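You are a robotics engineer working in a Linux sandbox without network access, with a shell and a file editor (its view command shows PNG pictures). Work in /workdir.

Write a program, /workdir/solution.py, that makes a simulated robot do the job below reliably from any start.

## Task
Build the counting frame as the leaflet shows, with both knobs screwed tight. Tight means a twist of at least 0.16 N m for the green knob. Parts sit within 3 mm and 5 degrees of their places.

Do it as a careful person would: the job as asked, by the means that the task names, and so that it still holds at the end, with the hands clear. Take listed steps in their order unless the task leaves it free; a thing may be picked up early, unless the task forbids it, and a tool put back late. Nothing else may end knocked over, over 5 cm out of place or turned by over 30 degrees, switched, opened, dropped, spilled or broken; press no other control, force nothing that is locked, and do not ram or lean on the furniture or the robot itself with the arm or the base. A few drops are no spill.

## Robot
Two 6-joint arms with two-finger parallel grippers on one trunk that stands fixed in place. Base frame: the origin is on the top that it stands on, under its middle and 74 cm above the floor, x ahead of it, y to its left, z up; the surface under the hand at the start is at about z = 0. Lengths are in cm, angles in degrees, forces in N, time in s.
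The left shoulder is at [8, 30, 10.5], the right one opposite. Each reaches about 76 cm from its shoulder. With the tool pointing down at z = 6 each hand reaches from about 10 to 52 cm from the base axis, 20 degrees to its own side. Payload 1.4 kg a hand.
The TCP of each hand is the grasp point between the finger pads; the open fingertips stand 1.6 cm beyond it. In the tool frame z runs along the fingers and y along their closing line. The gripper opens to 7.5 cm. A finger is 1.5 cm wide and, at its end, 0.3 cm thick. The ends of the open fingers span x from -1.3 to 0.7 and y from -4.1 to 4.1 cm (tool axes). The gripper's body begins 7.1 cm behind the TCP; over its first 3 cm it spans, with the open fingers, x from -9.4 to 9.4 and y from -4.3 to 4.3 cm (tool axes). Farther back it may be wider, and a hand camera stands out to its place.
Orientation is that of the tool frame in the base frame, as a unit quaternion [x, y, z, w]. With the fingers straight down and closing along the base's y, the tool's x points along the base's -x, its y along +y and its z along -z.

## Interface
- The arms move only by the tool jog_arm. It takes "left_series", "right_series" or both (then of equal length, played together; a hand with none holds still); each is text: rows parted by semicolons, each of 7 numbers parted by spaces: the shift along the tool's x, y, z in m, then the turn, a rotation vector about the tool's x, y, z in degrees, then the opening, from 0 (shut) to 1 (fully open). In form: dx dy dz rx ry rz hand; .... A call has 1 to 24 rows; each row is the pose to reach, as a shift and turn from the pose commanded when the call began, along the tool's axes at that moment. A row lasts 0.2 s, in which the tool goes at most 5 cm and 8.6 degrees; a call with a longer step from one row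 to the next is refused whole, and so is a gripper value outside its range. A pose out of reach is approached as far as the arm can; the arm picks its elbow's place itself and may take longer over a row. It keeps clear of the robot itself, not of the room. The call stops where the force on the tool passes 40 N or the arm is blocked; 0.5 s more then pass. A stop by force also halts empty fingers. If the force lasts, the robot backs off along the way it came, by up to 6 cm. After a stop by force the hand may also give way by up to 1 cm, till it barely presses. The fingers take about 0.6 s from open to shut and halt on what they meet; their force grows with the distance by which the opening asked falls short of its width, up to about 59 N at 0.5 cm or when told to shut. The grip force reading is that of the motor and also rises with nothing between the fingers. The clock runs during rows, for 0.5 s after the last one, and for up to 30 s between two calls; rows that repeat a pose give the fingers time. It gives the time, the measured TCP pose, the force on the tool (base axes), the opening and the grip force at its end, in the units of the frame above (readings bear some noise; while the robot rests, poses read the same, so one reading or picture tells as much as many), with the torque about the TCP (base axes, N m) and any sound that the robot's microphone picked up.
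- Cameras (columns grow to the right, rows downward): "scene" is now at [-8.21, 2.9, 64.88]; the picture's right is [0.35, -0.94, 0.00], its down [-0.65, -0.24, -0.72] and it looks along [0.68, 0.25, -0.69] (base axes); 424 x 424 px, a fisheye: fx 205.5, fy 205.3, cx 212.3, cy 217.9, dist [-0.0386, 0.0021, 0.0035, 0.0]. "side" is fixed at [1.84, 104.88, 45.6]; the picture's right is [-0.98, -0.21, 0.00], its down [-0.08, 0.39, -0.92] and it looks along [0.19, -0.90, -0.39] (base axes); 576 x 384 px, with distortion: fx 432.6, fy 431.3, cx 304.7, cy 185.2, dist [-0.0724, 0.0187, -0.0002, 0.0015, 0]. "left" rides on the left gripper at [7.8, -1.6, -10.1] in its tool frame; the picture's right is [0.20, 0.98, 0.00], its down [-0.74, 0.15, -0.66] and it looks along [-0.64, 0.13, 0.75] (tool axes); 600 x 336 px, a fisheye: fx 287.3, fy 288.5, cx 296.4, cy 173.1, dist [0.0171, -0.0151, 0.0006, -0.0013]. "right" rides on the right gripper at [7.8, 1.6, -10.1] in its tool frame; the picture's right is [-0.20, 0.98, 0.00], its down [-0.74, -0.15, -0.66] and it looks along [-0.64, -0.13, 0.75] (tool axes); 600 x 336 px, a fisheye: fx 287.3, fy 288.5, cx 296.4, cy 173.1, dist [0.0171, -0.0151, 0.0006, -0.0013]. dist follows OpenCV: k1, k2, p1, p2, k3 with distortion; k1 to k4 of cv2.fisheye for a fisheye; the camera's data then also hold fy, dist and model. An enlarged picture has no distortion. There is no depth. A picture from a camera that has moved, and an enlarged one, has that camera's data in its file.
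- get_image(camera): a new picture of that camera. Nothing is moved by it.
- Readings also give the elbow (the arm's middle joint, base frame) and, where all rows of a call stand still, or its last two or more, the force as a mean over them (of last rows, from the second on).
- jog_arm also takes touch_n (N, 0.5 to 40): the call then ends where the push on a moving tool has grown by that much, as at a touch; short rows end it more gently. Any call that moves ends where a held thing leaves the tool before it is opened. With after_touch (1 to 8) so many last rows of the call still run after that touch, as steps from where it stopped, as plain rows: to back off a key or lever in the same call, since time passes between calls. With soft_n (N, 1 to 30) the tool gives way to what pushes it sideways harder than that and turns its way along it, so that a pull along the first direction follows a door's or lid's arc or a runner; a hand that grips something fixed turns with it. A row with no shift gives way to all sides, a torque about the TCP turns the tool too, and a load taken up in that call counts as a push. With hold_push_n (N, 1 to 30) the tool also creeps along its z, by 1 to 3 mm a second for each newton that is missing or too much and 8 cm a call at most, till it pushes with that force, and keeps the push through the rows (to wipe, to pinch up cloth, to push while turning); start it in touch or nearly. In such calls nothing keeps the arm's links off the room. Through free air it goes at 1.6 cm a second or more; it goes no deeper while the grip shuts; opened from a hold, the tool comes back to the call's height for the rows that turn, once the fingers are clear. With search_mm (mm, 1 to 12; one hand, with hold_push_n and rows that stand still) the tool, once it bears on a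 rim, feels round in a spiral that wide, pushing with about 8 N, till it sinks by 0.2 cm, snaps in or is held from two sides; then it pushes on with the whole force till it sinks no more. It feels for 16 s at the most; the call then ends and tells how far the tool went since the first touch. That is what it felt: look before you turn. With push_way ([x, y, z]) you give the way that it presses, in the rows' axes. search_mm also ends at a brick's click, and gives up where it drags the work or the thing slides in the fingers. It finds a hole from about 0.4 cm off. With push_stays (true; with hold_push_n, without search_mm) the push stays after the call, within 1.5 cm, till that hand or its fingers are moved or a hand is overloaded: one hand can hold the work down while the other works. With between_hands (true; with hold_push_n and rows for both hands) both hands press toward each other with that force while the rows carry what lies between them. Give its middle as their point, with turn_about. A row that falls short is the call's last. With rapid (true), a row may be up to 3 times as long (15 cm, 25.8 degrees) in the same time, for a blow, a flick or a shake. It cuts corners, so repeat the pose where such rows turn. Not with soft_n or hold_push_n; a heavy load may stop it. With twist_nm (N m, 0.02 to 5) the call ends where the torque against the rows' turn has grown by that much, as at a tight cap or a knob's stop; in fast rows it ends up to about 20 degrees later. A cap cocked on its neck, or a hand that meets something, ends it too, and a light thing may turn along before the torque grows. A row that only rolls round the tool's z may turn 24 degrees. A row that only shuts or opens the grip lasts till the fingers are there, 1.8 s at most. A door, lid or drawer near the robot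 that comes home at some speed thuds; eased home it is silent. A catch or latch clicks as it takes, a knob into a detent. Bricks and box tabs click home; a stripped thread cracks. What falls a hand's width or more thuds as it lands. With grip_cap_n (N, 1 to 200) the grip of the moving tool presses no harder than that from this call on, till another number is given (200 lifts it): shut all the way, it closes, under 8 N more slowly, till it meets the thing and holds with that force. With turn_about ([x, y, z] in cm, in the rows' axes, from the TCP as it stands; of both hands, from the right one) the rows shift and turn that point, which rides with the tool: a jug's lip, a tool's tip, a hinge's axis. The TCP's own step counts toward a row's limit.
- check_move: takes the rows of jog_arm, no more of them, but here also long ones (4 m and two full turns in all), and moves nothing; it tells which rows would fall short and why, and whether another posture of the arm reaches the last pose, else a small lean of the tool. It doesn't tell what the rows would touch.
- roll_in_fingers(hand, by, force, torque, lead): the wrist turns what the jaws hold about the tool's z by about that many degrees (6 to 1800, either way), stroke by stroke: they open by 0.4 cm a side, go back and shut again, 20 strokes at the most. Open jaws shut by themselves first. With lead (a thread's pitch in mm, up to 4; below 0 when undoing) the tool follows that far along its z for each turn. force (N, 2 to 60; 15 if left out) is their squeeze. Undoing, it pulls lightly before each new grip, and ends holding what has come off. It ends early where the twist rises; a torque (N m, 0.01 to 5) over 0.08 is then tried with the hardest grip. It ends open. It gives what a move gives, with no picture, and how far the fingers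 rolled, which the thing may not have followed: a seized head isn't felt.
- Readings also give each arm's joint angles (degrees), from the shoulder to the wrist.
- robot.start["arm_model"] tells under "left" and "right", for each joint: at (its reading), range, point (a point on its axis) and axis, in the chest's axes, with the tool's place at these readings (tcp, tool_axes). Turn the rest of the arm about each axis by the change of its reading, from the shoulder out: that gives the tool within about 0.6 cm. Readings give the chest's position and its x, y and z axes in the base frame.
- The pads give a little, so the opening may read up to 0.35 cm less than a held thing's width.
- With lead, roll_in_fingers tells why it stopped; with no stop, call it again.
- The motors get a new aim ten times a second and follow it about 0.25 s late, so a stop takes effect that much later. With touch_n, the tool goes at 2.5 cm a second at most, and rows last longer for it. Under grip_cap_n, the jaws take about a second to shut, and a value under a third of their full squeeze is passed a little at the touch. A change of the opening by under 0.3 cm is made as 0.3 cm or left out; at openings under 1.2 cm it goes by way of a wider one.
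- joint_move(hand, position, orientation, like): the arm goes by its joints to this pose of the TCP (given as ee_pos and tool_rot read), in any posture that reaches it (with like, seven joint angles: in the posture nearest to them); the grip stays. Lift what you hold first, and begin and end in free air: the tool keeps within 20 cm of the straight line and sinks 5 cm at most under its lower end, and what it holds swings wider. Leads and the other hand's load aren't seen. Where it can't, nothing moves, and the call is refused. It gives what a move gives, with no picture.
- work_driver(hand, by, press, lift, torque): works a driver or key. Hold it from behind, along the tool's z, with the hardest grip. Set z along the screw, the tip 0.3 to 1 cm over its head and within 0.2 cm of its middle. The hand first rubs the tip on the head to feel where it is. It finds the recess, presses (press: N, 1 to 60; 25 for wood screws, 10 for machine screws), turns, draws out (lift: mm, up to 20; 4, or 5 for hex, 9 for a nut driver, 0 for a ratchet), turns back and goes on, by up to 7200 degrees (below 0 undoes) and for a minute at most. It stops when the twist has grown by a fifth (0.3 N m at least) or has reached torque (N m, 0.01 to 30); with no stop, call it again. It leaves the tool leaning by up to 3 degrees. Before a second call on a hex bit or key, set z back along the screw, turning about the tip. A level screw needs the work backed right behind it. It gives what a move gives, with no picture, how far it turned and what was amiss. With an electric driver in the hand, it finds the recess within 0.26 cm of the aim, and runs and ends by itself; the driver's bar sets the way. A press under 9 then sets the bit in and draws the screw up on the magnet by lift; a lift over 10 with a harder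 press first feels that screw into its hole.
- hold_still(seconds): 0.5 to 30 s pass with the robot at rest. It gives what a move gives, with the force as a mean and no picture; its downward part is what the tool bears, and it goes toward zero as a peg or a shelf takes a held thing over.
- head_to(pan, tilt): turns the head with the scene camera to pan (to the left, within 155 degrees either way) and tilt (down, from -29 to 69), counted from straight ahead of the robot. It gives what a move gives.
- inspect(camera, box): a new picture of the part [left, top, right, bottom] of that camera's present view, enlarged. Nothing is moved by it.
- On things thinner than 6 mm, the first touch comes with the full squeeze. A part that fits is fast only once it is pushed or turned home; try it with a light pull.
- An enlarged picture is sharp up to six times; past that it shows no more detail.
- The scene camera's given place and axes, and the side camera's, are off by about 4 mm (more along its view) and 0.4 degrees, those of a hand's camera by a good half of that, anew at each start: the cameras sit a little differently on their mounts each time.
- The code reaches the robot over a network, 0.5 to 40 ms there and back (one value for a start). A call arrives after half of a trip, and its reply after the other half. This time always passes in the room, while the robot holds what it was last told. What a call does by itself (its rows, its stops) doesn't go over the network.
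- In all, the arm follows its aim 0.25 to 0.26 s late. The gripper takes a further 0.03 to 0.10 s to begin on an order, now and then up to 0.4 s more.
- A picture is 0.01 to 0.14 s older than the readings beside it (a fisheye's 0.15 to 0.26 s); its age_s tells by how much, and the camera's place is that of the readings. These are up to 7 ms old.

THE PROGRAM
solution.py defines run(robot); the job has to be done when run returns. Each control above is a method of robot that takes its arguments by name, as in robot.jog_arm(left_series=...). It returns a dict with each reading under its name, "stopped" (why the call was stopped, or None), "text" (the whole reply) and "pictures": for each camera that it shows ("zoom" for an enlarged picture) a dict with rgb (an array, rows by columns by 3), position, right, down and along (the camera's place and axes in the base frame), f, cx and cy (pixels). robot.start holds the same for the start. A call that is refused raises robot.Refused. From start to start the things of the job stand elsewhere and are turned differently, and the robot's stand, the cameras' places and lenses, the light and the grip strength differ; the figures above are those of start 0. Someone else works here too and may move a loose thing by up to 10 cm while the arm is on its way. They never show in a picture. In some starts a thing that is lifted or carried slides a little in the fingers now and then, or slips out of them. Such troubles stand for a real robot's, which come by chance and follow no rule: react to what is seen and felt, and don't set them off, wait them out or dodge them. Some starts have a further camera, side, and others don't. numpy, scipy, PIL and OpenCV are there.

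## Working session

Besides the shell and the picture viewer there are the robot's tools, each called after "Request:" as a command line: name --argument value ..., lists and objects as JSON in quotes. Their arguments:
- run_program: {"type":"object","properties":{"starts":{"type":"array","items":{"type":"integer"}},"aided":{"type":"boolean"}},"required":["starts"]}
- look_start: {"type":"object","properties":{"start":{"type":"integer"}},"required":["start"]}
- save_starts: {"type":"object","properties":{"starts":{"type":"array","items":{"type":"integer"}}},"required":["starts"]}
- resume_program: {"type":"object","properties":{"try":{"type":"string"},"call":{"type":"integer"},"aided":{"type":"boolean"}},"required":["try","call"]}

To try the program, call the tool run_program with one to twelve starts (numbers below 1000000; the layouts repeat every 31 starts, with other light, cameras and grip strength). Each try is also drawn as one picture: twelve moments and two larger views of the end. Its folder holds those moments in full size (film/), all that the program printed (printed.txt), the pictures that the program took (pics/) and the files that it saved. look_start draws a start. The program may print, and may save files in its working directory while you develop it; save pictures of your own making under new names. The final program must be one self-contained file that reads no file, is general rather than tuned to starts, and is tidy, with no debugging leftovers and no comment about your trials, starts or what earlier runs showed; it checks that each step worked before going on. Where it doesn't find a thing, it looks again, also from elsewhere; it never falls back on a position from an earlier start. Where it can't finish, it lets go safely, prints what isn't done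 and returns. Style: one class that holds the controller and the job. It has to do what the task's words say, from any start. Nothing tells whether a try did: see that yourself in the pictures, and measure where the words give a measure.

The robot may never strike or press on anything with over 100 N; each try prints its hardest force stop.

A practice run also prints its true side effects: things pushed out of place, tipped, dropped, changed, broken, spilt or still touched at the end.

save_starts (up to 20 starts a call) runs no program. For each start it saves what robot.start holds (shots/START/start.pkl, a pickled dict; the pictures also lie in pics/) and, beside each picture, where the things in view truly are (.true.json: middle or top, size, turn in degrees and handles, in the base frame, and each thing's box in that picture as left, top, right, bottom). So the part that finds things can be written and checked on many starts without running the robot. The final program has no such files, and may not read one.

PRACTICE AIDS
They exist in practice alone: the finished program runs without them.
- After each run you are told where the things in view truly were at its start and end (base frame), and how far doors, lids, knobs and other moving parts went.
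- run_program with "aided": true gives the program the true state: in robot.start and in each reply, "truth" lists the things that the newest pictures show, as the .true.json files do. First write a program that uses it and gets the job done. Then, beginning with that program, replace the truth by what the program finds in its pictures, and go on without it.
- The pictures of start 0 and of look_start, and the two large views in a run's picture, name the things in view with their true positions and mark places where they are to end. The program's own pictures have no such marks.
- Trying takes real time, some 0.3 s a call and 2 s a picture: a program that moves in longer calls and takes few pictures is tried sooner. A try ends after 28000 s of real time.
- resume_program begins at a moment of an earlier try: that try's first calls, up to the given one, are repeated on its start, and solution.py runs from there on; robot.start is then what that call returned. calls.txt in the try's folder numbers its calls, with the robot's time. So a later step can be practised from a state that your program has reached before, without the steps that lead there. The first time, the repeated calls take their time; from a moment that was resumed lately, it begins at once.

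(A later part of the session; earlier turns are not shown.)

```bash
cd /workdir; cat src/b_state.py src/c_motion.py
```

```text
class FrameBuilder:
    """The controller and the job."""

    def __init__(self, robot):
        self.robot = robot
        self.random = np.random.default_rng(0)
        self.cov = np.zeros((0, 0))     # of all errors that the filter estimates
        self.slots = {}                 # where a thing's errors are in cov
        self.things = {}                # name: kind, parent, pose in the parent's frame
        self.adrift = set()             # things in the filter that are being looked for anew
        self.tight = set()              # the x of each post whose knob is tight
        self.turned = {-POST_X: 0, POST_X: 0}       # how far the knob on each post has been turned
        self.setbacks = 0               # troubles since the last step that worked
        self.arms = {}
        self.lenses = {}
        self.head = np.eye(4)           # the scene camera's pose as the robot gives it
        self.reading = robot.start
        self.put('trunk', 'mount', np.eye(4), [0, 0, 0, 1.2, 1.5, 0])
        self.things['footing'] = dict(kind='footing', parent=None, pose=np.eye(4))
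        for hand in HANDS:
            self.add_arm(hand)
        self.take_reading(robot.start)
        for eye in ('scene',) + HANDS:
            self.add_camera(eye)

    # ---- The estimated state -------------------------------------------------------------

    def reserve(self, name, spread):
        if name not in self.slots:
            self.slots[name] = len(self.cov) + np.arange(6)
            self.cov = np.pad(self.cov, (0, 6))
        slot = self.slots[name]
        self.cov[slot, :] = self.cov[:, slot] = 0
        self.cov[slot, slot] = np.square(spread)

    def add_arm(self, hand):
        model = self.reading['arm_model'][hand]
        chest = np.array(self.reading['chest position'])
        axes, points = unit(np.array(model['axis'])[JOINTS]), np.array(model['point'])[JOINTS] + chest
        screws = np.zeros((6, 4, 4))
        screws[:, :3, :3] = np.cross(np.eye(3)[None], axes[:, None])
        screws[:, :3, 3] = np.cross(points, axes)
        tool = pose(np.array(model['tcp']) + chest, turn(turn_vector(np.array(model['tool_axes']).T)))
        limits = np.array(model['range'])[JOINTS]
        self.arms[hand] = dict(
            axes=axes, points=points, screws=screws, tool=tool, at=np.array(model['at'])[JOINTS],
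            low=limits[:, 0] + JOINT_MARGIN, high=limits[:, 1] - JOINT_MARGIN,
            bias=np.zeros(6), play=np.zeros(6), angles=np.array(model['at'])[JOINTS],
            command=self.read_pose(hand), way=np.zeros(6), trim=np.zeros(6), opening=FULL_OPENING, held=None,
            engaged=False, snags=[])
        self.put(hand + ' mount', 'mount', np.eye(4), [2, 2, 2, 0.3, 0.3, 0.2], 'trunk')
        self.reserve((hand, 'bias'), [0.8, 1.0, 1.0, 2.5, 2.0, 2.0])
        self.reserve((hand, 'play'), PLAY)
        self.pin(hand, [0, 0, 0], None, tool[:3, 3], [0.4] * 3)         # in sum, the errors shift the TCP but little
        for kind in ('finger+', 'finger-', 'palm'):
            self.things[f'{hand} {kind}'] = dict(kind=kind, parent=hand, pose=np.eye(4))

    def add_camera(self, eye):
        view = self.make_view(eye, self.robot.start['pictures'][eye])
        self.lenses[eye] = {key: view[key] for key in ('focal', 'centre', 'fisheye', 'size', 'tint')}
        if eye == 'scene':
            self.head = view['given']
            self.put(eye + ' eye', 'mount', np.eye(4), [0.3, 0.3, 0.5, 0.35, 0.35, 0.35], 'head')
        else:
            mount = self.arms[eye]['mount'] = inverse(self.motor_pose(eye, self.arms[eye]['angles'])) @ view['given']
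            self.put(eye + ' eye', 'mount', mount, [0.17, 0.17, 0.25, 0.2, 0.2, 0.2], eye)

    def put(self, name, kind, local, spread, parent=None):
        """Enters a thing anew, with the spread of its shift and turn in its own axes."""
        self.things[name] = dict(kind=kind, parent=parent, pose=local)
        self.reserve(name, spread)

    def loosen(self, name, spread, frame=None):
        """Lets a thing have shifted and turned by about so much, in its own or another frame."""
        own = self.where(name)
        link = np.linalg.solve(twists(own), twists(own if frame is None else frame)) * spread
        self.cov[np.ix_(self.slots[name], self.slots[name])] += link @ link.T

    def where(self, name):
        """The estimated true pose of a thing or of a hand's TCP."""
        if name is None:
            return np.eye(4)
        if name == 'head':
            return self.head
        if name in HANDS:
            return self.tool_pose(name, self.true_angles(name))
        thing = self.things[name]
        return self.where(thing['parent']) @ thing['pose']

    def true_angles(self, hand):
        arm = self.arms[hand]
        return arm['angles'] + arm['bias'] + arm['play']

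    def sway(self, name):
        """The twist that each of the filter's errors gives to a thing."""
        result = np.zeros((6, len(self.cov)))
        if name in HANDS:
            result = self.sway(name + ' mount')
            axes, points = self.joint_axes(name, self.chain(name, self.true_angles(name)))
            for part in ('bias', 'play'):
                result[:, self.slots[name, part]] = np.radians(np.hstack([np.cross(points, axes), axes]).T)
        elif name in self.things:
            result = self.sway(self.things[name]['parent'])
            if name in self.slots:
                result[:, self.slots[name]] = twists(self.where(name))
        return result

    def correct(self, errors):
        for name, slot in self.slots.items():
            step = errors[slot]
            if name in self.things:
                self.things[name]['pose'] = self.things[name]['pose'] @ pose(step[:3], turn(step[3:]))
            elif name[0] in HANDS:
                self.arms[name[0]][name[1]] = self.arms[name[0]][name[1]] + step

    def attach(self, name, parent):
        """From now on a thing moves with another."""
        own = self.where(name)
        link = np.eye(len(self.cov))
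        link[self.slots[name]] = np.linalg.solve(twists(own), self.sway(name) - self.sway(parent))
        self.cov = link @ self.cov @ link.T
        self.things[name].update(parent=parent, pose=inverse(self.where(parent)) @ own)

    def pin(self, name, point, other, place, spread):
        """Tells the filter that a point of a thing lies at a place of another, along the axes given a spread."""
        frame, point = self.where(other), carry(self.where(name), point)
        known = np.isfinite(spread)
        sway = self.sway(name) - self.sway(other)
        rates = (frame[:3, :3].T @ (sway[:3] + np.cross(sway[3:].T, point).T))[known]
        gain = self.cov @ rates.T @ np.linalg.inv(rates @ self.cov @ rates.T + np.diag(np.square(spread)[known]))
        self.correct(gain @ (place - carry(inverse(frame), point))[known])
        self.cov -= gain @ rates @ self.cov

    def doubt(self, name, other, point):
        """The spread, along x, y and z, of one thing's place against another's at a point."""
        sway = self.sway(name) - self.sway(other)
        shift = sway[:3] + np.cross(sway[3:].T, point).T
        return np.sqrt(np.abs(np.diag(shift @ self.cov @ shift.T)))

    def named(self, *kinds):
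        return [name for name, thing in self.things.items() if thing['kind'] in kinds]

    def loose(self, *kinds):
        return [name for name in self.named(*kinds) if self.things[name]['parent'] != 'base']

    def fitted(self, *kinds, x=None):
        """The parts of some kinds, or of any, that are on the base; with an x, those at that hole or post."""
        return [name for name in self.named(*(kinds or HANDLING)) if self.things[name]['parent'] == 'base'
                and (x is None or abs(self.things[name]['pose'][0, 3] - x) < 2)]

    def vacant(self):
        """The places on the base that are still empty."""
        return [(kind, x, z) for kind, x, z in PLACES
                if all(abs(self.things[name]['pose'][2, 3] - z) > 1.2 for name in self.fitted(kind, x=x))]

    def put_on_base(self, name, kind, x, z):
        self.put(name, kind, pose([x, 0, z]), HANDLING[kind]['play'], 'base')

    def spare_name(self, kind):
        if STOCK[kind] == 1:
            return kind
        return next(name for name in (f'{kind} {i + 1}' for i in range(STOCK[kind])) if name not in self.things)

    def carrying(self):
        return any(arm['held'] for arm in self.arms.values())

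    def snapshot(self):
        return (self.cov.copy(), {name: dict(thing) for name, thing in self.things.items()},
                {hand: (arm['bias'], arm['play']) for hand, arm in self.arms.items()})

    def restore(self, snapshot):
        self.cov, self.things = snapshot[0].copy(), {name: dict(thing) for name, thing in snapshot[1].items()}
        for hand, arm in self.arms.items():
            arm['bias'], arm['play'] = snapshot[2][hand]

    # ---- Kinematics ----------------------------------------------------------------------

    def chain(self, hand, angles):
        """How each link has moved from its pose in the arm's model."""
        arm = self.arms[hand]
        change = np.radians(angles - arm['at'])[..., None, None]
        links = np.eye(4) + np.sin(change) * arm['screws'] + (1 - np.cos(change)) * (arm['screws'] @ arm['screws'])
        links[..., 0, :, :] = self.where(hand + ' mount') @ links[..., 0, :, :]
        for i in range(1, 6):
            links[..., i, :, :] = links[..., i - 1, :, :] @ links[..., i, :, :]
        return links

    def joint_axes(self, hand, links):
        arm = self.arms[hand]
        rotations = links[..., :3, :3]
        return ((rotations @ arm['axes'][..., None])[..., 0],
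                (rotations @ arm['points'][..., None])[..., 0] + links[..., :3, 3])

    def tool_pose(self, hand, angles):
        return self.chain(hand, angles)[..., 5, :, :] @ self.arms[hand]['tool']

    def motor_pose(self, hand, angles):
        """The tool pose that the robot reads, or is to be given, for its motors' angles."""
        return inverse(self.where(hand + ' mount')) @ self.tool_pose(hand, angles)

    def motor_angles(self, hand, reading, seed):
        return self.solve(hand, self.where(hand + ' mount') @ reading, seed)[0][0]

    def solve(self, hand, poses, seed=None):
        """Joint angles for tool poses, and their distance from the joints' limits (below 0: out of reach)."""
        arm = self.arms[hand]
        poses = np.reshape(poses, (-1, 4, 4))
        if seed is None:
            bearing = heading(poses[:, :3, 3] - arm['points'][0])
            roll = (heading(poses[:, :3, 1]) - 90 - bearing + 180) % 360 - 180
            seed = np.tile([0.0, 10, 90, 60, 90, 0], (len(poses), 1))
            seed[:, 0], seed[:, 5] = bearing * arm['axes'][0, 2], roll * arm['axes'][5, 2]
        angles = np.array(np.broadcast_to(seed, (len(poses), 6)), float)
        weights = np.array([1, 1, 1, 20, 20, 20.0])
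        for _ in range(30):
            links = self.chain(hand, angles)
            now = links[:, 5] @ arm['tool']
            axes, points = self.joint_axes(hand, links)
            error = weights * np.hstack([poses[:, :3, 3] - now[:, :3, 3], np.radians(
                turn_vector(poses[:, :3, :3] @ now[:, :3, :3].transpose(0, 2, 1)))])
            if np.abs(error).max() < 1e-3:
                break
            rates = weights * np.concatenate([np.cross(axes, now[:, None, :3, 3] - points), axes], 2)
            step = np.degrees(np.linalg.solve(rates @ rates.transpose(0, 2, 1) + 0.5 * np.eye(6),
                                              rates @ error[..., None])[..., 0])
            angles += step * np.minimum(1, 25 / (np.abs(step).max(1, keepdims=True) + 1e-9))
        motors = angles - arm['bias']
        margin = np.minimum(motors - arm['low'], arm['high'] - motors).min(1)
        return angles, np.where(np.abs(error).max(1) < 0.02, margin, -99.0)

    # ---- Motion --------------------------------------------------------------------------

    def read_pose(self, hand):
        return pose(self.reading[hand + '_ee_pos'], Rotation.from_quat(self.reading[hand + '_tool_rot']).as_matrix())

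    def width(self, hand):
        return self.reading[hand + '_gripper_width']

    def take_reading(self, reply, moved=None):
        self.reading = reply
        for hand, arm in self.arms.items():
            # The TCP is read more finely than the joints, so it sets their last digit.
            coarse = np.array(reply[hand + '_joint angles'])[JOINTS]
            position = reply[hand + '_ee_pos']
            angles = self.motor_angles(hand, pose(position, self.motor_pose(hand, coarse)[:3, :3]), coarse)
            if hand == moved:
                # A joint that has moved has taken up its play anew.
                kept = 0.94 * np.exp(-np.abs(angles - arm['angles']) / 8)
                slot = self.slots[hand, 'play']
                self.cov[slot, :] *= kept[:, None]
                self.cov[:, slot] *= kept
                self.cov[slot, slot] += PLAY ** 2 * (1 - kept ** 2)
                arm['play'] = arm['play'] * kept
            arm['angles'] = angles
            for kind, side in (('finger+', 0.5), ('finger-', -0.5)):
                self.things[f'{hand} {kind}']['pose'] = pose([0, side * self.width(hand), 0])

    def send(self, hand, commands, rest=1, **options):
        """Plays commanded tool poses as rows. Tells whether the robot's own body has left room for them."""
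        arm, poses = self.arms[hand], []
        for goal in commands:
            last = poses[-1] if poses else arm['command']
            step = inverse(last) @ goal
            shift, vector = step[:3, 3], turn_vector(step[:3, :3])
            count = int(max(np.linalg.norm(shift) / 4.8, np.linalg.norm(vector) / 8.3)) + 1
            poses += [last @ pose(shift * i / count, turn(vector * i / count)) for i in range(1, count + 1)]
        poses += [poses[-1]] * rest
        while poses:
            steps = inverse(arm['command']) @ np.array(poses[:24])
            vectors = turn_vector(steps[:, :3, :3])
            count = int(np.argmax(np.append(np.linalg.norm(vectors, axis=1) > 150, True)))
            rows = np.column_stack([steps[:, :3, 3] / 100, vectors, np.full(len(steps), arm['opening'] / FULL_OPENING)])
            text = '; '.join(' '.join(f'{value:.6f}' for value in row) for row in rows[:count])
            reply = self.robot.jog_arm(**{hand + '_series': text}, **options)
            self.take_reading(reply, hand)
            arm['command'], poses = poses[count - 1], poses[count:]
            cut_short = reply['stopped'] or 'out of reach' in reply['text']
            if cut_short:
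                self.halt(hand)
            self.check_load(hand)
            if cut_short and "robot's body" in reply['text']:
                return False
            if reply['stopped'] or cut_short and poses:
                raise RuntimeError(f'the {hand} hand was stopped')
        return True

    def halt(self, hand):
        """Commands the pose that the hand has. Rows count from the commanded pose, and a stop leaves that in doubt."""
        self.arms[hand].update(command=self.read_pose(hand), way=np.zeros(6))
        position, orientation, angles = (self.reading[f'{hand}_{key}'] for key in ('ee_pos', 'tool_rot', 'joint angles'))
        self.take_reading(self.robot.joint_move(hand=hand, position=position, orientation=orientation, like=angles), hand)

    def check_load(self, hand):
        name = self.arms[hand]['held']
        if name and self.width(hand) < 0.6 * HANDLING[self.things[name]['kind']]['width']:
            self.release(hand)
            raise RuntimeError(f'the {name} has slipped out of the {hand} hand')

    def friction(self, hand, angles, push=0):
        """By how much each joint trails its command, and how far it gives under the arm's weight and a downward push."""
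        links = self.chain(hand, angles)
        axes, points = self.joint_axes(hand, links)
        reach = ((points[2] + points[3]) / 2 - points[1]) @ np.cross(axes[1], UP)
        torques = -push * np.cross(axes, carry(links[5] @ self.arms[hand]['tool'], SEAT) - points)[:, 2] / 100
        return (np.array([0.41, 0.43 + 0.042 * abs(reach), 0.94, 0.93, 0.82, 0.76]),
                np.array([0, -0.01 * reach, -0.2, 0, -0.05, 0]) + self.arms[hand]['trim'] + np.degrees(torques / STIFFNESS))

    def follow(self, hand, path, ease=False, push=0, **options):
        """Moves through true joint angles, pushing down with a force; each command leads its joint by its lag."""
        arm = self.arms[hand]
        path = np.vstack([arm['angles'], np.reshape(path, (-1, 6)) - arm['bias'] - arm['play']])
        if ease:
            path = np.vstack([path[:-1], path[-2] + np.outer([0.5, 0.8, 0.95, 1], path[-1] - path[-2])])
        mark, commands = arm['angles'].copy(), []
        for angles in path[1:]:
            moved = np.abs(angles - mark) > 0.15
            arm['way'], mark = np.where(moved, np.sign(angles - mark), arm['way']), np.where(moved, angles, mark)
            lag, sag = self.friction(hand, angles, push)
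            commands.append(angles + sag + arm['way'] * lag)
        steps = np.diff(np.vstack([path, path[-1]]), axis=0)
        commands = np.vstack([commands + DELAY * (steps[:-1] + steps[1:]) / 2, commands[-1]])
        if not self.send(hand, self.motor_pose(hand, commands), 0, **options):
            arm['snags'].append(self.motor_pose(hand, path[-1]))
            raise RuntimeError(f"the {hand} hand has come too near the robot's body")

    def levers(self, hand, point):
        """How far a point that the hand carries goes for a degree of each joint."""
        axes, points = self.joint_axes(hand, self.chain(hand, self.true_angles(hand)))
        return np.radians(np.cross(axes, point - points))

    def astray(self, hand, posture, points):
        """How far carried points are off the arc on which the shoulder takes them to a posture."""
        error = (posture - self.true_angles(hand)) * (1 - SHOULDER)
        return max(np.linalg.norm(np.cross(error @ levers, unit(levers[1])))
                   for levers in (self.levers(hand, point) for point in points))

    def settle(self, hand, posture, points, within):
        """Rocks all joints but the shoulder into a posture with a dying swing, which friction cannot hold up."""
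        arm = self.arms[hand]
        levers = self.levers(hand, np.mean(points, axis=0))
        signs = np.array([1, 0, 1, -1, -np.sign(levers[0] @ levers[4]), 1])
        swing = np.append(np.linspace(3.2, 0.9, 12) * (-1.0) ** np.arange(12), 0)
        start = arm['angles']
        for _ in range(4):
            if self.astray(hand, posture, points) < within and not arm['way'].any():
                break
            wanted = np.where(SHOULDER, start, posture - arm['bias'] - arm['play'])
            lag, sag = self.friction(hand, wanted)
            arm['way'] = np.zeros(6)
            if not self.send(hand, self.motor_pose(hand, wanted + sag + np.outer(swing, signs * lag)), 0):
                self.follow(hand, wanted + arm['bias'] + arm['play'], ease=True)       # there is no room to swing
                break
            arm['trim'] = np.clip(arm['trim'] + 0.6 * (wanted - arm['angles']) * (1 - SHOULDER), -0.5, 0.5)

    def nod(self, hand, angle):
        """Turns the shoulder alone to a true angle. Returns how far short of it the TCP has stopped, downward."""
        arm = self.arms[hand]
        command = self.motor_angles(hand, arm['command'], arm['angles'])
        change = angle - self.true_angles(hand)[1]
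        lag, sag = self.friction(hand, arm['angles'])
        lever = np.linalg.norm(self.levers(hand, self.where(hand)[:3, 3])[1])
        commands = np.tile(command, (int(abs(change) * lever / 0.4) + 1, 1))
        commands[:, 1] = arm['angles'][1] + sag[1] + np.sign(change) * lag[1] + np.linspace(0, change, len(commands) + 1)[1:]
        self.send(hand, self.motor_pose(hand, commands))
        return (angle - self.true_angles(hand)[1]) * lever

    def line(self, hand, goal, step):
        """True joint angles along the straight way from here to a tool pose."""
        start = self.where(hand)
        shift, vector = goal[:3, 3] - start[:3, 3], turn_vector(goal[:3, :3] @ start[:3, :3].T)
        count = int(max(np.linalg.norm(shift) / step, np.linalg.norm(vector) / (3 * step))) + 1
        part = np.arange(1, count + 1)[:, None] / count
        poses = pose(start[:3, 3] + part * shift, turn(part * vector) @ start[:3, :3])
        path, margins = self.solve(hand, poses, self.true_angles(hand))
        if margins.min() < -2.5:
            raise RuntimeError(f'the {hand} hand cannot reach {goal[:3, 3].round(1)}')
        return path

    def glide(self, hand, goal, step=0.8):
        self.follow(hand, self.line(hand, goal, step))

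    def set_opening(self, hand, opening):
        self.arms[hand]['opening'] = opening
        self.send(hand, [self.arms[hand]['command']], 0)
```

```bash
cd /workdir; cat src/d_vision.py
```

```text
    # ---- Pictures ------------------------------------------------------------------------

    def make_view(self, eye, picture):
        rgb = picture['rgb'].astype(np.float32)
        axes = np.array([picture['right'], picture['down'], picture['along']]).T
        red, green, blue = np.log(cv2.GaussianBlur(rgb, (0, 0), 0.8) + 12).transpose(2, 0, 1)
        greenness, warmth = 2 * green - red - blue, red - blue
        if eye in self.lenses:
            tint = self.lenses[eye]['tint']
        else:
            grey = (np.abs(greenness) < 0.12) & (warmth < 0.08) & (warmth > -0.3) & (green > 3.9)
            tint = float(np.median(greenness[grey])) if grey.sum() > 500 else 0.0
        return dict(eye=eye, rgb=rgb, sharp=cv2.GaussianBlur(rgb, (0, 0), 0.7), soft=cv2.GaussianBlur(rgb, (0, 0), 3.5),
                    given=pose(picture['position'], turn(turn_vector(axes))),
                    focal=np.array([picture['f'], picture.get('fy', picture['f'])]),
                    centre=np.array([picture['cx'], picture['cy']]), size=np.array(rgb.shape[1::-1]),
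                    fisheye=picture['dist'] if picture.get('model') == 'fisheye' else None,
                    tint=tint, greenness=greenness - tint, warmth=warmth, level=green, paints={})

    def picture(self, eye, points=None):
        """A new view from a camera: all of it, or enlarged round some points."""
        if points is None:
            picture = self.robot.get_image(camera=eye)['pictures'][eye]
        else:
            lens = self.lenses[eye]
            pixels = self.project(lens, self.where(eye + ' eye'), np.reshape(points, (-1, 3)))
            pixels = np.clip(pixels, 0, lens['size'])
            half = np.clip(np.ptp(pixels, axis=0).max() / 2 + 10, lens['size'].max() / 12, lens['size'].min() / 2 - 1)
            middle = np.clip((pixels.min(0) + pixels.max(0)) / 2, half, lens['size'] - half)
            box = [int(value) for value in np.concatenate([middle - half, middle + half])]
            picture = self.robot.inspect(camera=eye, box=box)['pictures']['zoom']
        view = self.make_view(eye, picture)
        if eye == 'scene':
            self.head = view['given']
        else:
            arm = self.arms[eye]
            arm['angles'] = self.motor_angles(eye, view['given'] @ inverse(arm['mount']), arm['angles'])
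        return view

    def turn_head(self, point):
        offset = np.asarray(point) - self.head[:3, 3]
        pan, tilt = heading(offset), np.degrees(np.arctan2(-offset[2], np.hypot(*offset[:2])))
        if unit(offset) @ self.head[:3, 2] < np.cos(np.radians(12)):
            self.take_reading(self.robot.head_to(pan=float(pan), tilt=float(min(tilt, 68))))
            self.take_reading(self.robot.hold_still(seconds=0.5))
            self.picture('scene')
            self.loosen('scene eye', [0.02, 0.02, 0.02, 0.03, 0.03, 0.03])

    def head_view(self, points):
        self.turn_head((np.min(points, axis=0) + np.max(points, axis=0)) / 2)
        return self.picture('scene', points)

    @staticmethod
    def project(lens, camera, points):
        local = (points - camera[:3, 3]) @ camera[:3, :3]
        if lens['fisheye'] is None:
            return lens['centre'] + lens['focal'] * local[..., :2] / np.maximum(local[..., 2:], 1e-3)
        radius = np.linalg.norm(local[..., :2], axis=-1, keepdims=True) + 1e-9
        angle = np.arctan2(radius, local[..., 2:])
        bent = angle * np.polyval(np.append(lens['fisheye'][::-1], 1), np.minimum(angle ** 2, 2))
        return lens['centre'] + lens['focal'] * local[..., :2] / radius * bent

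    @staticmethod
    def sample(image, pixels):
        grid = pixels.reshape(-1, pixels.shape[-2], 2).astype(np.float32)
        values = cv2.remap(image, grid, None, cv2.INTER_LINEAR, borderMode=cv2.BORDER_REPLICATE)
        return values.reshape(pixels.shape[:-1] + image.shape[2:])

    @staticmethod
    def paint_map(view, paint):
        """How well each pixel's colour fits a paint, from 0 to 1."""
        if paint not in view['paints']:
            def rise(values, low, high):
                return np.clip((values - low) / (high - low), 0, 1)
            green, warm, level = view['greenness'], view['warmth'], view['level']
            view['paints'][paint] = {
                'wood': lambda: rise(green, 0.0, 0.07) * rise(green, 0.38, 0.24) * rise(warm - np.maximum(green, 0.1), -0.02, 0.09),
                'red': lambda: rise(green, -0.2, -0.4) * rise(warm, 0.15, 0.4),
                'yellow': lambda: rise(green, 0.2, 0.4) * rise(warm, 0.3, 0.6),
                'blue': lambda: rise(warm, -0.3, -0.55),
                'green': lambda: rise(green, 0.2, 0.45) * rise(warm, 0.35, 0.15),
                'dark': lambda: rise(np.abs(green), 0.25, 0.12) * rise(warm, 0.3, 0.15) * rise(level, 5.1, 4.8),
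                'steel': lambda: rise(np.abs(green), 0.25, 0.12) * rise(warm, 0.2, 0.05),
                'hole': lambda: rise(cv2.blur(level, (45, 45)) - level, 0.1, 0.4),
                'white': lambda: rise(np.abs(green), 0.12, 0.06) * rise(warm, 0.2, 0.1) * rise(level, 4.6, 4.85),
            }[paint]().astype(np.float32)
        return view['paints'][paint]

    # ---- Tracking by outlines ------------------------------------------------------------

    def placed_solids(self):
        frames = {name: self.where(name) for name in self.things}
        return [(name, frames[name], part) for name, thing in self.things.items() for part in SHAPES[thing['kind']]]

    @staticmethod
    def hidden(eye, points, solids, owners):
        """Which points lie behind one of the solids, other than the one that they belong to."""
        result = np.zeros(len(points), bool)
        rays = points - eye
        lengths = np.linalg.norm(rays, axis=1)
        for index, (_, frame, part) in enumerate(solids):
            if part['flat']:
                continue
            middle = carry(frame, part['middle']) - eye
            near = np.linalg.norm(np.cross(rays, middle), axis=1) < (np.linalg.norm(part['half']) + 0.2) * lengths
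            near = np.flatnonzero(near & ~result & (owners != index))
            planes = part['planes']
            room = 0.06 - planes[:, :3] @ carry(inverse(frame), eye) - planes[:, 3]
            slopes = rays[near] @ frame[:3, :3] @ planes[:, :3].T + 1e-9
            enter = np.where(slopes < 0, room / slopes, 0).max(1)
            leave = np.where(slopes > 0, room / slopes, 9).min(1)
            result[near] = (enter < leave) & (enter < 1)
        return result

    def behind_arms(self, eye, points):
        """Which points lie behind an arm or the body of a hand."""
        balls = np.vstack([np.hstack([limbs, tool[:, :BODY_BALLS]])[0]
                           for limbs, tool in (self.arm_balls(hand, self.true_angles(hand)) for hand in HANDS)])
        centres, radii = balls[:, :3] - eye, balls[:, 3]
        squares, along = np.sum(centres ** 2, axis=1), unit(points - eye) @ centres.T
        between = (along > 0) & (along < np.linalg.norm(points - eye, axis=1)[:, None]) & (squares > (radii + 3) ** 2)
        return np.any(between & (squares - along ** 2 < radii ** 2), axis=1)

    def outline(self, view, names, spacing=5):
        """Points on the visible outlines of things, with their outward directions and their owners."""
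        camera = self.where(view['eye'] + ' eye')
        eye = camera[:3, 3]
        solids = self.placed_solids()
        found = [np.zeros((0, 7))]
        for index, (name, frame, part) in enumerate(solids):
            if name not in names or part['paint'] is None:
                continue
            corners = carry(frame, part['points'])
            rays = unit(corners - eye)
            ahead = unit(rays.mean(0))
            if (rays @ ahead).min() < 0.1 or (rays @ camera[:3, 2]).max() < 0.3:
                continue
            across = unit(np.cross(ahead, [0.31, 0.53, 0.79]))
            flat = rays @ np.array([across, np.cross(ahead, across)]).T / (rays @ ahead)[:, None]
            ring = cv2.convexHull((1000 * flat).astype(np.float32), returnPoints=False)[:, 0]
            after = np.roll(ring, -1)
            run = np.append(0, np.cumsum(np.linalg.norm(rays[after] - rays[ring], axis=1))) * view['focal'][0]
            count = int(np.clip(run[-1] / spacing, 12, 1500))
            at = np.interp((np.arange(count) + 0.5) * run[-1] / count, run, np.arange(len(run)))
            side = at.astype(int)
            first, second = corners[ring[side]], corners[after[side]]
            weight = (at - side) / np.linalg.norm(second - eye, axis=1)
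            weight /= weight + (1 - at + side) / np.linalg.norm(first - eye, axis=1)
            outward = unit(np.cross(first - eye, second - eye))
            outward *= -np.sign(outward @ ahead)[:, None]
            found.append(np.column_stack([first + weight[:, None] * (second - first), outward, np.full(count, index)]))
        found = np.vstack(found)
        pixels = self.project(view, camera, found[:, :3])
        found = found[np.all((pixels > 4) & (pixels < view['size'] - 5), axis=1)
                      & (unit(found[:, :3] - eye) @ camera[:3, 2] > 0.45)]
        owners = found[:, 6].astype(int)
        edge = dict(points=found[:, :3], outward=found[:, 3:6], owners=owners,
                    names=np.array([name for name, _, _ in solids])[owners],
                    paints=np.array([str(part['paint']) for _, _, part in solids])[owners])
        nearer = 0.5 * np.array([part['flat'] for _, _, part in solids])[owners, None] * unit(eye - edge['points'])
        seen = ~self.hidden(eye, edge['points'] + nearer, solids, owners) & ~self.behind_arms(eye, edge['points'])
        return {key: values[seen] for key, values in edge.items()}

    def linearise(self, view, edge):
        """The outline's pixels, their outward normals, and how the filter's errors would move them."""
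        camera, points = self.where(view['eye'] + ' eye'), edge['points']
        pixels = self.project(view, camera, points)
        slopes = np.stack([(self.project(view, camera, points + 1e-4 * axis) - pixels) * 1e4 for axis in np.eye(3)], 2)
        along = unit((slopes @ np.cross(edge['outward'], points - camera[:3, 3])[..., None])[..., 0])
        normals = np.column_stack([-along[:, 1], along[:, 0]])
        normals *= np.sign(np.einsum('ni,nij,nj->n', normals, slopes, edge['outward']))[:, None]
        by_twist = np.concatenate([slopes, np.cross(points[:, None], slopes)], 2)
        flow = np.zeros((len(points), 2, len(self.cov)))
        own = self.sway(view['eye'] + ' eye')
        for name in set(edge['names']):
            flow[edge['names'] == name] = by_twist[edge['names'] == name] @ (self.sway(name) - own)
        return pixels, normals, flow

    def paint_at(self, view, paints, pixels):
        """The fit of each outline point's paint at its row of pixels."""
        values = np.zeros(pixels.shape[:-1], np.float32)
        for paint in set(paints):
            values[paints == paint] = self.sample(self.paint_map(view, paint), pixels[paints == paint])
        return values

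    def search(self, view, names, root):
        """Tries out many likely errors and returns those under which the outlines fit the colours best."""
        edge = self.outline(view, names)
        if len(edge['points']) < 8:
            return np.zeros(len(root))
        chosen = self.random.permutation(len(edge['points']))[:350]
        edge = {key: values[chosen] for key, values in edge.items()}
        pixels, normals, flow = self.linearise(view, edge)
        spreads = flow.reshape(-1, len(root)) @ root
        sizes, modes = np.linalg.eigh(spreads.T @ spreads / len(pixels))
        sizes = np.sqrt(np.abs(sizes[::-1]))
        modes = root @ modes[:, ::-1][:, :min(8, np.sum(sizes > 1.2))]
        count = modes.shape[1]
        if not count:
            return np.zeros(len(root))
        moves = (flow @ modes).astype(np.float32)
        best, spread = np.zeros((1, count)), 1.4 * (sizes[:count] / sizes[0]) ** 0.5
        for scale in (1, 0.5, 0.25, 0.12, 0.06):
            tries = best[self.random.integers(len(best), size=700)]
            tries = np.vstack([best, tries + self.random.normal(size=tries.shape) * scale * spread])
            shifted = pixels[:, None] + (moves @ tries.T.astype(np.float32)).transpose(0, 2, 1)
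            step = max(2.5, 0.25 * scale * sizes[0]) * normals[:, None]
            fit = self.paint_at(view, edge['paints'], shifted - step) - self.paint_at(view, edge['paints'], shifted + step)
            score = 60 * fit.mean(0) - 0.5 * np.sum(tries ** 2, axis=1)
            best, spread = tries[np.argsort(-score)[:12]], 1.4 * (sizes[0] / sizes[:count]) ** 0.5
        return modes @ best[0]

    def find_edges(self, view, edge, pixels, normals, reach, size):
        """Along each normal, the offset of the likeliest edge and how far it can be trusted."""
        offsets = np.arange(-np.ceil(reach.max()) - 1, np.ceil(reach.max()) + 1.1, 0.5)

        def line(shift):
            return pixels[:, None] + (offsets + shift)[..., None] * normals[:, None]

        along = 1.5 * np.column_stack([-normals[:, 1], normals[:, 0]])[:, None]
        sharp, soft = (sum(self.sample(image, line(0.5) + side * along) - self.sample(image, line(-0.5) + side * along)
                           for side in (-1, 0, 1)) / 3 for image in (view['sharp'], view['soft']))
        change = sharp - soft
        change = 2.5 * change - 1.5 * change.mean(2, keepdims=True)
        strength = 1.35 * np.linalg.norm(change, axis=2) / (self.sample(view['soft'], line(0)).mean((1, 2))[:, None] + 20)
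        strength *= np.sum(sharp * (sharp - soft), axis=2) > 0
        # Lacquer mirrors the room at its rim and shows its colour only farther in.
        rim = np.where(np.isin(edge['paints'], LACQUERS), 0.2 * size, 0)[:, None]
        inside = np.max([self.paint_at(view, edge['paints'], line(-depth)) for depth in (2, 2 + rim / 2, 3 + rim)], axis=0)
        paint = (inside * (1 - 0.6 * self.paint_at(view, edge['paints'], line(3))))[:, 1:-1]
        before, peak, after = strength[:, :-2], strength[:, 1:-1], strength[:, 2:]
        trust = (peak >= before) * (peak > after) * peak ** 2 / (peak ** 2 + 0.07 ** 2) * paint
        offsets = offsets[1:-1]
        pick = np.arange(len(pixels)), np.argmax(trust * peak ** 0.3 * np.exp(-(offsets / reach[:, None]) ** 2), axis=1)
        bend = np.minimum(before[pick] - 2 * peak[pick] + after[pick], -1e-6)
        return offsets[pick[1]] + np.clip(0.25 * (before[pick] - after[pick]) / bend, -0.5, 0.5), trust[pick]

    def track(self, view, names=None):
        """Updates the filter from the outlines in a view. Returns the share of each outline that was found."""
        if names is None:
            names = [name for name in self.things if name in self.slots]
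        values, vectors = np.linalg.eigh(self.cov)
        root = (vectors * np.sqrt(np.abs(values)))[:, values > 1e-7]
        total = self.search(view, names, root)
        self.correct(total)
        support, count = {}, root.shape[1]
        for reach in (10, 7, 5, 3.5, 2.5, 2.5):
            edge = self.outline(view, names)
            if len(edge['points']) < 8:
                break
            pixels, normals, flow = self.linearise(view, edge)
            rates = np.einsum('ni,nij->nj', normals, flow)
            eye = self.where(view['eye'] + ' eye')[:3, 3]
            size = view['focal'][0] / np.linalg.norm(edge['points'] - eye, axis=1)       # pixels to the cm
            scale = max(1, np.median(size) / 35)
            reach = np.minimum(np.maximum(4 * np.linalg.norm(rates @ root, axis=1), 3.5 * scale), reach * scale)
            offsets, trust = self.find_edges(view, edge, pixels, normals, reach, size)
            offsets += rates @ total
            # In any one view, each solid may look a little too large or small, and a little shifted.
            quirks = np.column_stack([np.hypot(0.35, 0.015 * size), normals * np.hypot(0.15, 0.015 * size)[:, None]])
            owned = edge['owners'][:, None] == np.unique(edge['owners'])
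            design = np.hstack([rates @ root, (owned[:, :, None] * quirks[:, None]).reshape(len(pixels), -1)])
            misfit = offsets - rates @ total
            for _ in range(3):
                weights = trust / (1 + (misfit / (0.45 * reach)) ** 2) ** 2
                weighted = design.T * (weights / (0.7 ** 2 + (0.03 * size) ** 2))
                information = weighted @ design + np.eye(len(weighted))
                solution = np.linalg.solve(information, weighted @ offsets)
                misfit = offsets - design @ solution
            self.correct(root @ solution[:count] - total)
            total = root @ solution[:count]
            self.cov = root @ np.linalg.inv(information)[:count, :count] @ root.T
            support = {str(name): (float(weights[edge['names'] == name].mean()), int(np.sum(edge['names'] == name)))
                       for name in set(edge['names'])}
        return support

    def explain(self, views, names, scales):
        """Tracks some views under each guess at which of some things has moved, and how far, and keeps the best guess.

        Returns the thing that has moved, if any, and the support for each.
        """
        before, best = self.snapshot(), (-1,)
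        for moved, scale in [(None, 0), *product(names, scales)]:
            self.restore(before)
            if moved and self.things[moved]['parent'] in HANDS:
                self.loosen(moved, scale * SLIDE, self.where(self.things[moved]['parent']) @ pose(SEAT))
            elif moved:
                self.loosen(moved, scale ** 0.5 * NUDGE)
            supports, pooled = [self.track(view) for view in views], {}
            for name in names:
                shares, counts = np.minimum([support.get(name, (0, 0)) for support in supports], 60).T
                pooled[name] = shares @ counts / max(counts.sum(), 1), counts.sum()
            score = sum(self.belief(*found) for found in pooled.values()) - 0.07 * scale ** 0.5
            if score > best[0]:
                best = (score, moved, pooled, self.snapshot())
        self.restore(best[3])
        return best[1:3]

    @staticmethod
    def belief(share, count):
        """The share of an outline that was found, drawn toward a middling one where few points are in view."""
        return (share * count + 0.4 * 8) / (count + 8)

    def shows(self, view, name):
        """Tracks a view and tells whether a thing is plain to see in it."""
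        share, count = self.track(view).get(name, (0, 0))
        return count >= 6 and share > 0.3

    def watch(self, hand, *names):
        """Makes sure of some things with a hand's camera, and with the head's too where that leaves a doubt."""
        if 'base' in names:
            self.loosen('base', CREEP)
        view, before = self.picture(hand), self.snapshot()
        moved, support = self.explain([view], names, [1])
        doubtful = [name for name in names if name == moved or support[name][0] < 0.3 or support[name][1] < 20]
        if doubtful:
            self.restore(before)
            views = [self.head_view(np.vstack([self.corners(name) for name in doubtful])), view]
            before = self.snapshot()
            support = self.explain(views, names, [1, 3])[1]
            for name in names:
                if self.belief(*support[name]) < 0.23 and self.things[name]['parent'] not in HANDS:
                    self.restore(before)
                    raise RuntimeError(f'the {name} is not where it was')

    def corners(self, name):
        return carry(self.where(name), np.vstack([part['points'] for part in SHAPES[self.things[name]['kind']]]))
```

```bash
cd /workdir; cat src/e_plan.py src/g_survey.py
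```

```text
    # ---- Planning ------------------------------------------------------------------------

    def arm_balls(self, hand, angles, opening=None, load=None):
        """Balls (x, y, z, radius) that cover the arm and the hand, the latter with its load (kind, pose in hand)."""
        arm = self.arms[hand]
        links = self.chain(hand, np.reshape(angles, (-1, 6)))
        joints = self.joint_axes(hand, links)[1]
        limbs = []
        for first, second, count, radius in ((0, 0, 1, 3.5), (1, 1, 1, 5.8), (1, 2, 8, 3.8), (2, 3, 8, 3.6), (3, 4, 3, 3.8)):
            part = np.linspace(0, 1, count)[:, None]
            centres = joints[:, first, None] * (1 - part) + joints[:, second, None] * part
            limbs.append(np.dstack([centres, np.full(centres.shape[:2], radius)]))
        half = (self.width(hand) if opening is None else opening) / 2
        lens = self.things[hand + ' eye']['pose']
        camera = carry(lens, [0, 0, -1.1])
        balls = [(*camera, 1.9)] + [(-4.4, 0, z, 3.3) for z in (-12, -15, -18)]
        balls += [(*(camera + part * ([-2, 0, -15] - camera)), 1.0) for part in np.linspace(0.2, 0.7, 6)]
        balls += [(x, y, -8.6, 1.6) for x in (-7.8, -4.4, -1.0) for y in (-3.2, 0, 3.2)]
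        for side in (-1, 1):
            balls += [(x, side * (half + r), z, r) for x, z, r in (
                (0.25, 1.4, 0.2), (-0.45, 1.4, 0.2), (0.3, 0.4, 0.25), (-1.2, 0.4, 0.25), (0.35, -0.8, 0.35),
                (-0.9, -0.8, 0.35), (-2.1, -0.8, 0.35), (0.2, -2.3, 0.6), (-1.5, -2.3, 0.6), (-3.1, -2.3, 0.6),
                (0, -4.2, 1.0), (-2.1, -4.2, 1.0), (-4.2, -4.2, 1.0), (-0.2, -6.3, 1.3), (-3, -6.3, 1.3),
                (-5.8, -6.3, 1.3), (-8.4, -6.9, 1.2))]
        if load is not None:
            kind, grip = load
            if kind == 'rod':
                balls += [(*carry(grip, [0, 0, z]), 0.5) for z in np.linspace(0.5, ROD_LENGTH - 0.5, 13)]
            elif kind == 'rail':
                balls += [(*carry(grip, [x, y, 0.85]), 0.9) for x in np.linspace(-11, 11, 15) for y in (-0.8, 0.8)]
            else:
                balls.append((*grip[:3, 3], 1.45))
        balls = np.array(balls)
        centres = carry(links[:, 5] @ arm['tool'], balls[:, :3])
        return np.hstack(limbs), np.dstack([centres, np.broadcast_to(balls[:, 3], centres.shape[:2])])

    def load(self, hand):
        thing = self.things.get(self.arms[hand]['held'])
        return thing and (thing['kind'], thing['pose'])

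    @staticmethod
    def distance(frame, part, points):
        """How far points lie outside the box round a solid."""
        beyond = np.abs(carry(inverse(frame), points) - part['middle']) - part['half']
        return np.linalg.norm(np.maximum(beyond, 0), axis=-1) + np.minimum(beyond.max(-1), 0)

    def clearance(self, hand, angles, opening=None, load=None, ignore=(), alone=False):
        """For each posture, the least gap to the table, the things on it and the robot itself."""
        def gap(first, second):
            distance = np.linalg.norm(first[:, :, None, :3] - second[:, None, :, :3], axis=3)
            return (distance - first[:, :, None, 3] - second[:, None, :, 3]).min((1, 2))

        limbs, tool = self.arm_balls(hand, angles, opening, load)
        balls = np.hstack([limbs[:, 3:], tool])
        bulk = np.hstack([limbs[:, 3:], tool[:, :BODY_BALLS], tool[:, BODY_BALLS::3]])
        gaps = [gap(bulk, MAST[None]) - 1, gap(tool, limbs[:, 1:9]) - 0.4 + 0.2 * min(self.setbacks, 3)]
        if 'table' not in ignore:
            gaps.append((balls[..., 2] - balls[..., 3]).min(1))
        other = HANDS[hand == 'left']
        other_limbs, other_tool = self.arm_balls(other, self.true_angles(other), load=self.load(other))
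        gaps.append(gap(bulk, other_limbs[:, :2] if alone else np.hstack([other_limbs, other_tool[:, ::2]])) - 1)
        for name, frame, part in self.placed_solids():
            if name not in ignore and self.things[name]['parent'] not in HANDS:
                gaps.append((self.distance(frame, part, balls[..., :3]) - balls[..., 3]).min(1))
        return np.min(gaps, axis=0)

    def subdivide(self, hand, corners, step):
        """Postures along straight joint moves, so that no part of the hand goes much over a step between two."""
        path = []
        for first, second in zip(corners, corners[1:]):
            ends = self.tool_pose(hand, np.linspace(first, second, 5))
            shift = np.linalg.norm(np.diff(ends[:, :3, 3], axis=0), axis=1).sum()
            angle = np.linalg.norm(turn_vector(ends[1:, :3, :3] @ ends[:-1, :3, :3].transpose(0, 2, 1)), axis=1).sum()
            count = int(max(shift, angle / 2.2, np.abs(second - first).max() / 3) / step) + 1
            path.append(np.linspace(first, second, count + 1)[1:])
        return np.vstack(path)

    def route(self, hand, goal):
        """Corners of a clear way, in joint space, from here to a posture."""
        arm, load, start = self.arms[hand], self.load(hand), self.true_angles(hand)
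        ends = np.array([start, goal])
        needs = np.minimum(self.clearance(hand, ends, load=load) - 0.15, 1.5)
        end_points = self.tool_pose(hand, ends)[:, :3, 3]

        def clear(first, second):
            for step in (5.0, 1.2):
                path = self.subdivide(hand, [first, second], step)
                away = np.linalg.norm(self.tool_pose(hand, path)[:, None, :3, 3] - end_points, axis=2)
                need = np.minimum((needs + 0.15 * np.maximum(away - 1, 0)).min(1), 1.5)
                if np.any(self.clearance(hand, path, load=load) < need):
                    return False
            return True

        if clear(start, goal):
            return [start, goal]
        # Otherwise the hand rises at both ends, and further corners are drawn at random.
        nodes, lifts = [start, goal], (3, 6, 10, 14, 18)
        for end, frame in zip(ends, self.tool_pose(hand, ends)):
            raised = pose(frame[:3, 3] + np.outer(lifts, UP), frame[:3, :3])
            nodes += list(np.clip(self.solve(hand, raised, end)[0], arm['low'] + arm['bias'], arm['high'] + arm['bias']))
        nodes, known = np.array(nodes), {}
        for attempt in range(8):
            if attempt:
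                part = self.random.random((25, 1))
                extra = start + part * (goal - start) + [0, -12, -12, -5, 0, 0]
                extra += self.random.normal(size=(25, 6)) * (8 + 3 * attempt) * [1, 1, 1, 1, 0.5, 0.7]
                nodes = np.vstack([nodes, np.clip(extra, arm['low'] + arm['bias'], arm['high'] + arm['bias'])])
            usable = np.append([True, True], self.clearance(hand, nodes[2:], load=load) > max(needs.min(), 0.3))
            lengths = np.linalg.norm((nodes[:, None] - nodes) * [1, 1, 1, 0.7, 0.5, 0.3], axis=2) + 5
            lengths[~usable] = lengths[:, ~usable] = np.inf
            for _ in range(60):
                for (first, second), free in known.items():
                    if not free:
                        lengths[first, second] = lengths[second, first] = np.inf
                before = shortest_path(lengths, indices=1, return_predecessors=True)[1]
                if before[0] < 0:
                    break
                order = [0]
                while order[-1] != 1:
                    order.append(before[order[-1]])
                for leg in zip(order, order[1:]):
                    if leg not in known:
                        known[leg] = clear(*nodes[list(leg)])
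                    if not known[leg]:
                        break
                else:
                    return list(nodes[order])
        raise RuntimeError(f'no clear way for the {hand} hand')

    def travel(self, hand, goal):
        """Takes the hand, clear of everything, to a tool pose or a posture."""
        if np.ndim(goal) == 2:
            angles, margins = self.solve(hand, goal)
            if margins[0] < -2.5:
                raise RuntimeError(f'the {hand} hand cannot reach {goal[:3, 3].round(1)}')
            goal = angles[0]
        self.follow(hand, self.subdivide(hand, self.route(hand, goal), 2.0 if self.arms[hand]['held'] else 2.8), ease=True)

    # ---- Finding the things --------------------------------------------------------------

    def chart(self, views):
        """Pieces views from one place together into a plan of the table's plane, with a map for each paint."""
        camera = self.where(views[0]['eye'] + ' eye')
        xs, ys = np.meshgrid(np.arange(-12, 80, CHART_STEP), np.arange(-78, 86, CHART_STEP))
        points = np.dstack([xs, ys, np.zeros_like(xs)])
        ahead = unit(points - camera[:3, 3]) @ camera[:3, 2] > 0.45
        paints = {pattern['paint']: np.zeros(xs.shape, np.float32) for pattern in PATTERNS.values()}
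        for view in sorted(views, key=lambda view: view['focal'][0]):
            pixels = self.project(view, camera, points)
            seen = ahead & np.all((pixels > 1) & (pixels < view['size'] - 2), axis=2)
            for paint, image in paints.items():
                image[seen] = self.sample(self.paint_map(view, paint), pixels)[seen]
        return dict(eye=camera[:3, 3], corner=points[0, 0, :2], paints=paints, screened=np.zeros(xs.shape, np.float32))

    @staticmethod
    def on_chart(chart, points):
        """The pixels of a chart at which points appear."""
        eye = chart['eye']
        scale = eye[2] / np.maximum(eye[2] - points[:, 2:], 1)
        return (eye[:2] + scale * (points[:, :2] - eye[:2]) - chart['corner']) / CHART_STEP

    def blank_out(self, chart, name):
        """Marks what a thing covers on a chart as neither here nor there.

        Things may reach up in front of the leaflet, so it only rules out the places that it screens.
        """
        for part in SHAPES[self.things[name]['kind']]:
            grown = part['middle'] + (part['points'] - part['middle']) * (1 + 0.3 / part['half'])
            hull = cv2.convexHull(self.on_chart(chart, carry(self.where(name), grown)).round().astype(np.int32))
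            covered = cv2.fillConvexPoly(np.zeros(chart['paints']['wood'].shape, np.uint8), hull, 1) > 0
            if name == 'leaflet':
                chart['screened'][covered] = 1
            else:
                for image in chart['paints'].values():
                    image[covered] = np.minimum(image[covered], 0.2)

    def match(self, chart, pattern):
        """The pose on the table at which a pattern fits a chart best, and how well it fits, up to 1."""
        corner, step, size = np.array([-4.0, -60.0, 0]), 0.4, (160, 325)

        def total(image, points, weights):
            origins = self.on_chart(chart, points)
            scales = self.on_chart(chart, points + [step, 0, 0])[:, 0] - origins[:, 0]
            return sum(weight * cv2.warpAffine(image, np.array([[k, 0, u], [0, k, v]]), size,
                                               flags=cv2.INTER_LINEAR | cv2.WARP_INVERSE_MAP)
                       for weight, k, (u, v) in zip(np.float32(weights), scales, origins))

        best, screened = (-1.0, None), total(chart['screened'], corner[None] + UP, [1])
        for yaw in pattern['yaws']:
            points = carry(upright(corner, yaw), pattern['points'])
            score = total(chart['paints'][pattern['paint']], points, pattern['weights']) - screened
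            _, _, _, cell = cv2.minMaxLoc(cv2.GaussianBlur(score, (0, 0), 0.7))
            if score[cell[::-1]] > best[0]:
                best = (float(score[cell[::-1]]), upright(corner + step * np.append(cell, 0), yaw) @ pattern['rest'])
        return best

    def wanting(self):
        """The kinds of which some have not been found."""
        return [kind for kind, count in STOCK.items() if len(self.named(kind)) < count or kind in self.adrift]

    def find_one(self, chart, kind):
        """Enters a thing of a kind in the filter, if a chart shows one. Returns the names entered."""
        fit, frame = self.match(chart, PATTERNS[kind])
        if fit < PATTERNS[kind]['least']:
            return []
        name = self.spare_name(kind)
        self.put(name, kind, frame, PATTERNS[kind]['spread'])
        return [name]

    def find_base(self, chart):
        """Tries the base where it last stood and where a chart shows its like. Returns the names entered."""
        matches = [self.match(chart, PATTERNS[kind]) for kind in ['base'] + ['frame'] * len(self.fitted('rail'))]
        frames = [frame for fit, frame in matches if fit > PATTERNS['base']['least']]
        if 'base' in self.things:
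            last = self.where('base')
            frames = [last] + [frame @ upright([0, 0, 0], 180 * (frame[:3, 0] @ last[:3, 0] < 0)) for frame in frames]
        before, best, seen = self.snapshot(), (0.35, None), []
        for frame in frames:
            if any(np.abs(frame - other).max() < 1.5 for other in seen):
                continue
            self.put('base', 'base', frame, PATTERNS['base']['spread'])
            view = self.picture('scene', self.corners('base'))
            support = self.track(view)
            seen.append(self.where('base'))
            if self.belief(*support.get('base', (0, 0))) > best[0]:
                best = (self.belief(*support['base']), (view, support, self.snapshot()))
            self.restore(before)
        if best[1] is None:
            return []
        view, support, after = best[1]
        self.restore(after)
        self.adrift.discard('base')
        self.read_base(view, support)
        return ['base'] + self.fitted()

    def find_things(self, views):
        """Enters in the filter those of the wanting things that some views from one place show."""
        chart = self.chart(views)
        for name, thing in self.things.items():
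            if thing['kind'] in STOCK and not {name, thing['parent']} & self.adrift:
                self.blank_out(chart, name)
        for kind in STOCK:
            while kind in self.wanting():
                found = self.find_base(chart) if kind == 'base' else self.find_one(chart, kind)
                if not found:
                    break
                for name in found:
                    self.blank_out(chart, name)
        for view in views:
            self.track(view)

    def survey(self):
        """With the arms out of the way, finds anew all that stands on the table; with a part in hand, just the base."""
        for hand in HANDS:
            self.park(hand)
        for name in self.named(*HANDLING):
            if name != 'base' and self.things[name]['parent'] is None and not self.carrying():
                del self.things[name]
        self.adrift = {'base'} & set(self.things)
        self.turn_head([35, 5, 0])
        tiles = [lattice([x - 15, x + 15], [y - 21, y + 21], [0]) for x in (17, 43) for y in (-35, 5, 45)]
        self.find_things([self.picture('scene')] + [self.picture('scene', tile) for tile in tiles])
        self.place_stands()
        for swing, hand in product((0, -40, 35), [hand for hand in HANDS if not self.arms[hand]['held']]):
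            if set(self.wanting()) <= {'leaflet'}:
                break
            self.travel(hand, np.array([swing, 0, 62, 84, 90, 0.0]))
            self.look(hand)
            self.find_things([self.picture(hand)])
            self.place_stands()
            self.park(hand)
        if 'base' in self.wanting():
            raise RuntimeError('the base was not found')

    def place_stands(self):
        """Puts the rods' holder and the beads' tray under their parts, unless they stand there already."""
        for stand, kinds in (('holder', ['rod']), ('tray', COLOURS)):
            points = np.array([self.where(name)[:3, 3] for name in self.named(*kinds) if not self.things[name]['parent']])
            if stand not in self.things and len(points) > 0.8 * sum(STOCK[kind] for kind in kinds):
                middle, sides, yaw = cv2.minAreaRect(points[:, :2].astype(np.float32))
                self.things[stand] = dict(kind=stand, parent=None, pose=upright([*middle, 0], yaw + 90 * (sides[0] < sides[1])))

    def read_base(self, view, support):
        """Finds out from a tracked view which parts are on the base, and which way round it stands."""
        for name in self.fitted():
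            if self.belief(*support.get(name, (0, 0))) < 0.18:
                del self.things[name]
        if not self.fitted():
            self.read_digits(view)
        for kind, x, z in self.vacant():
            if kind not in self.wanting():
                break
            name = self.spare_name(kind)
            self.put_on_base(name, kind, x, z)
            if not self.shows(view, name):
                del self.things[name]
                break
        for kind, x, _ in self.vacant():
            if kind == 'knob':
                self.turned[x] = 0
                self.tight.discard(x)

    def read_digits(self, view):
        """Turns the base's frame so that the digits are on its -y side."""
        camera, solids, inks = self.where('scene eye'), self.placed_solids(), []
        for side in (-1, 1):
            patches = [lattice(x + np.linspace(-0.6, 0.6, 9), side * np.linspace(2.1, 3.3, 9), [PLATE_TOP + 0.1]) for _, _, x in ROWS]
            points = carry(self.where('base'), np.vstack(patches))
            points = points[~self.hidden(camera[:3, 3], points + 0.2 * UP, solids, -1)]
            levels = self.sample(view['level'], self.project(view, camera, points)[None])
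            inks.append(np.percentile(levels, 75) - np.percentile(levels, 8))
        if inks[1] > inks[0]:
            half_turn = upright([0, 0, 0], 180)
            self.things['base']['pose'] = self.things['base']['pose'] @ half_turn
            signs = np.ones(len(self.cov))
            signs[self.slots['base']] = [-1, -1, 1, -1, -1, 1]
            self.cov = self.cov * np.outer(signs, signs)
```

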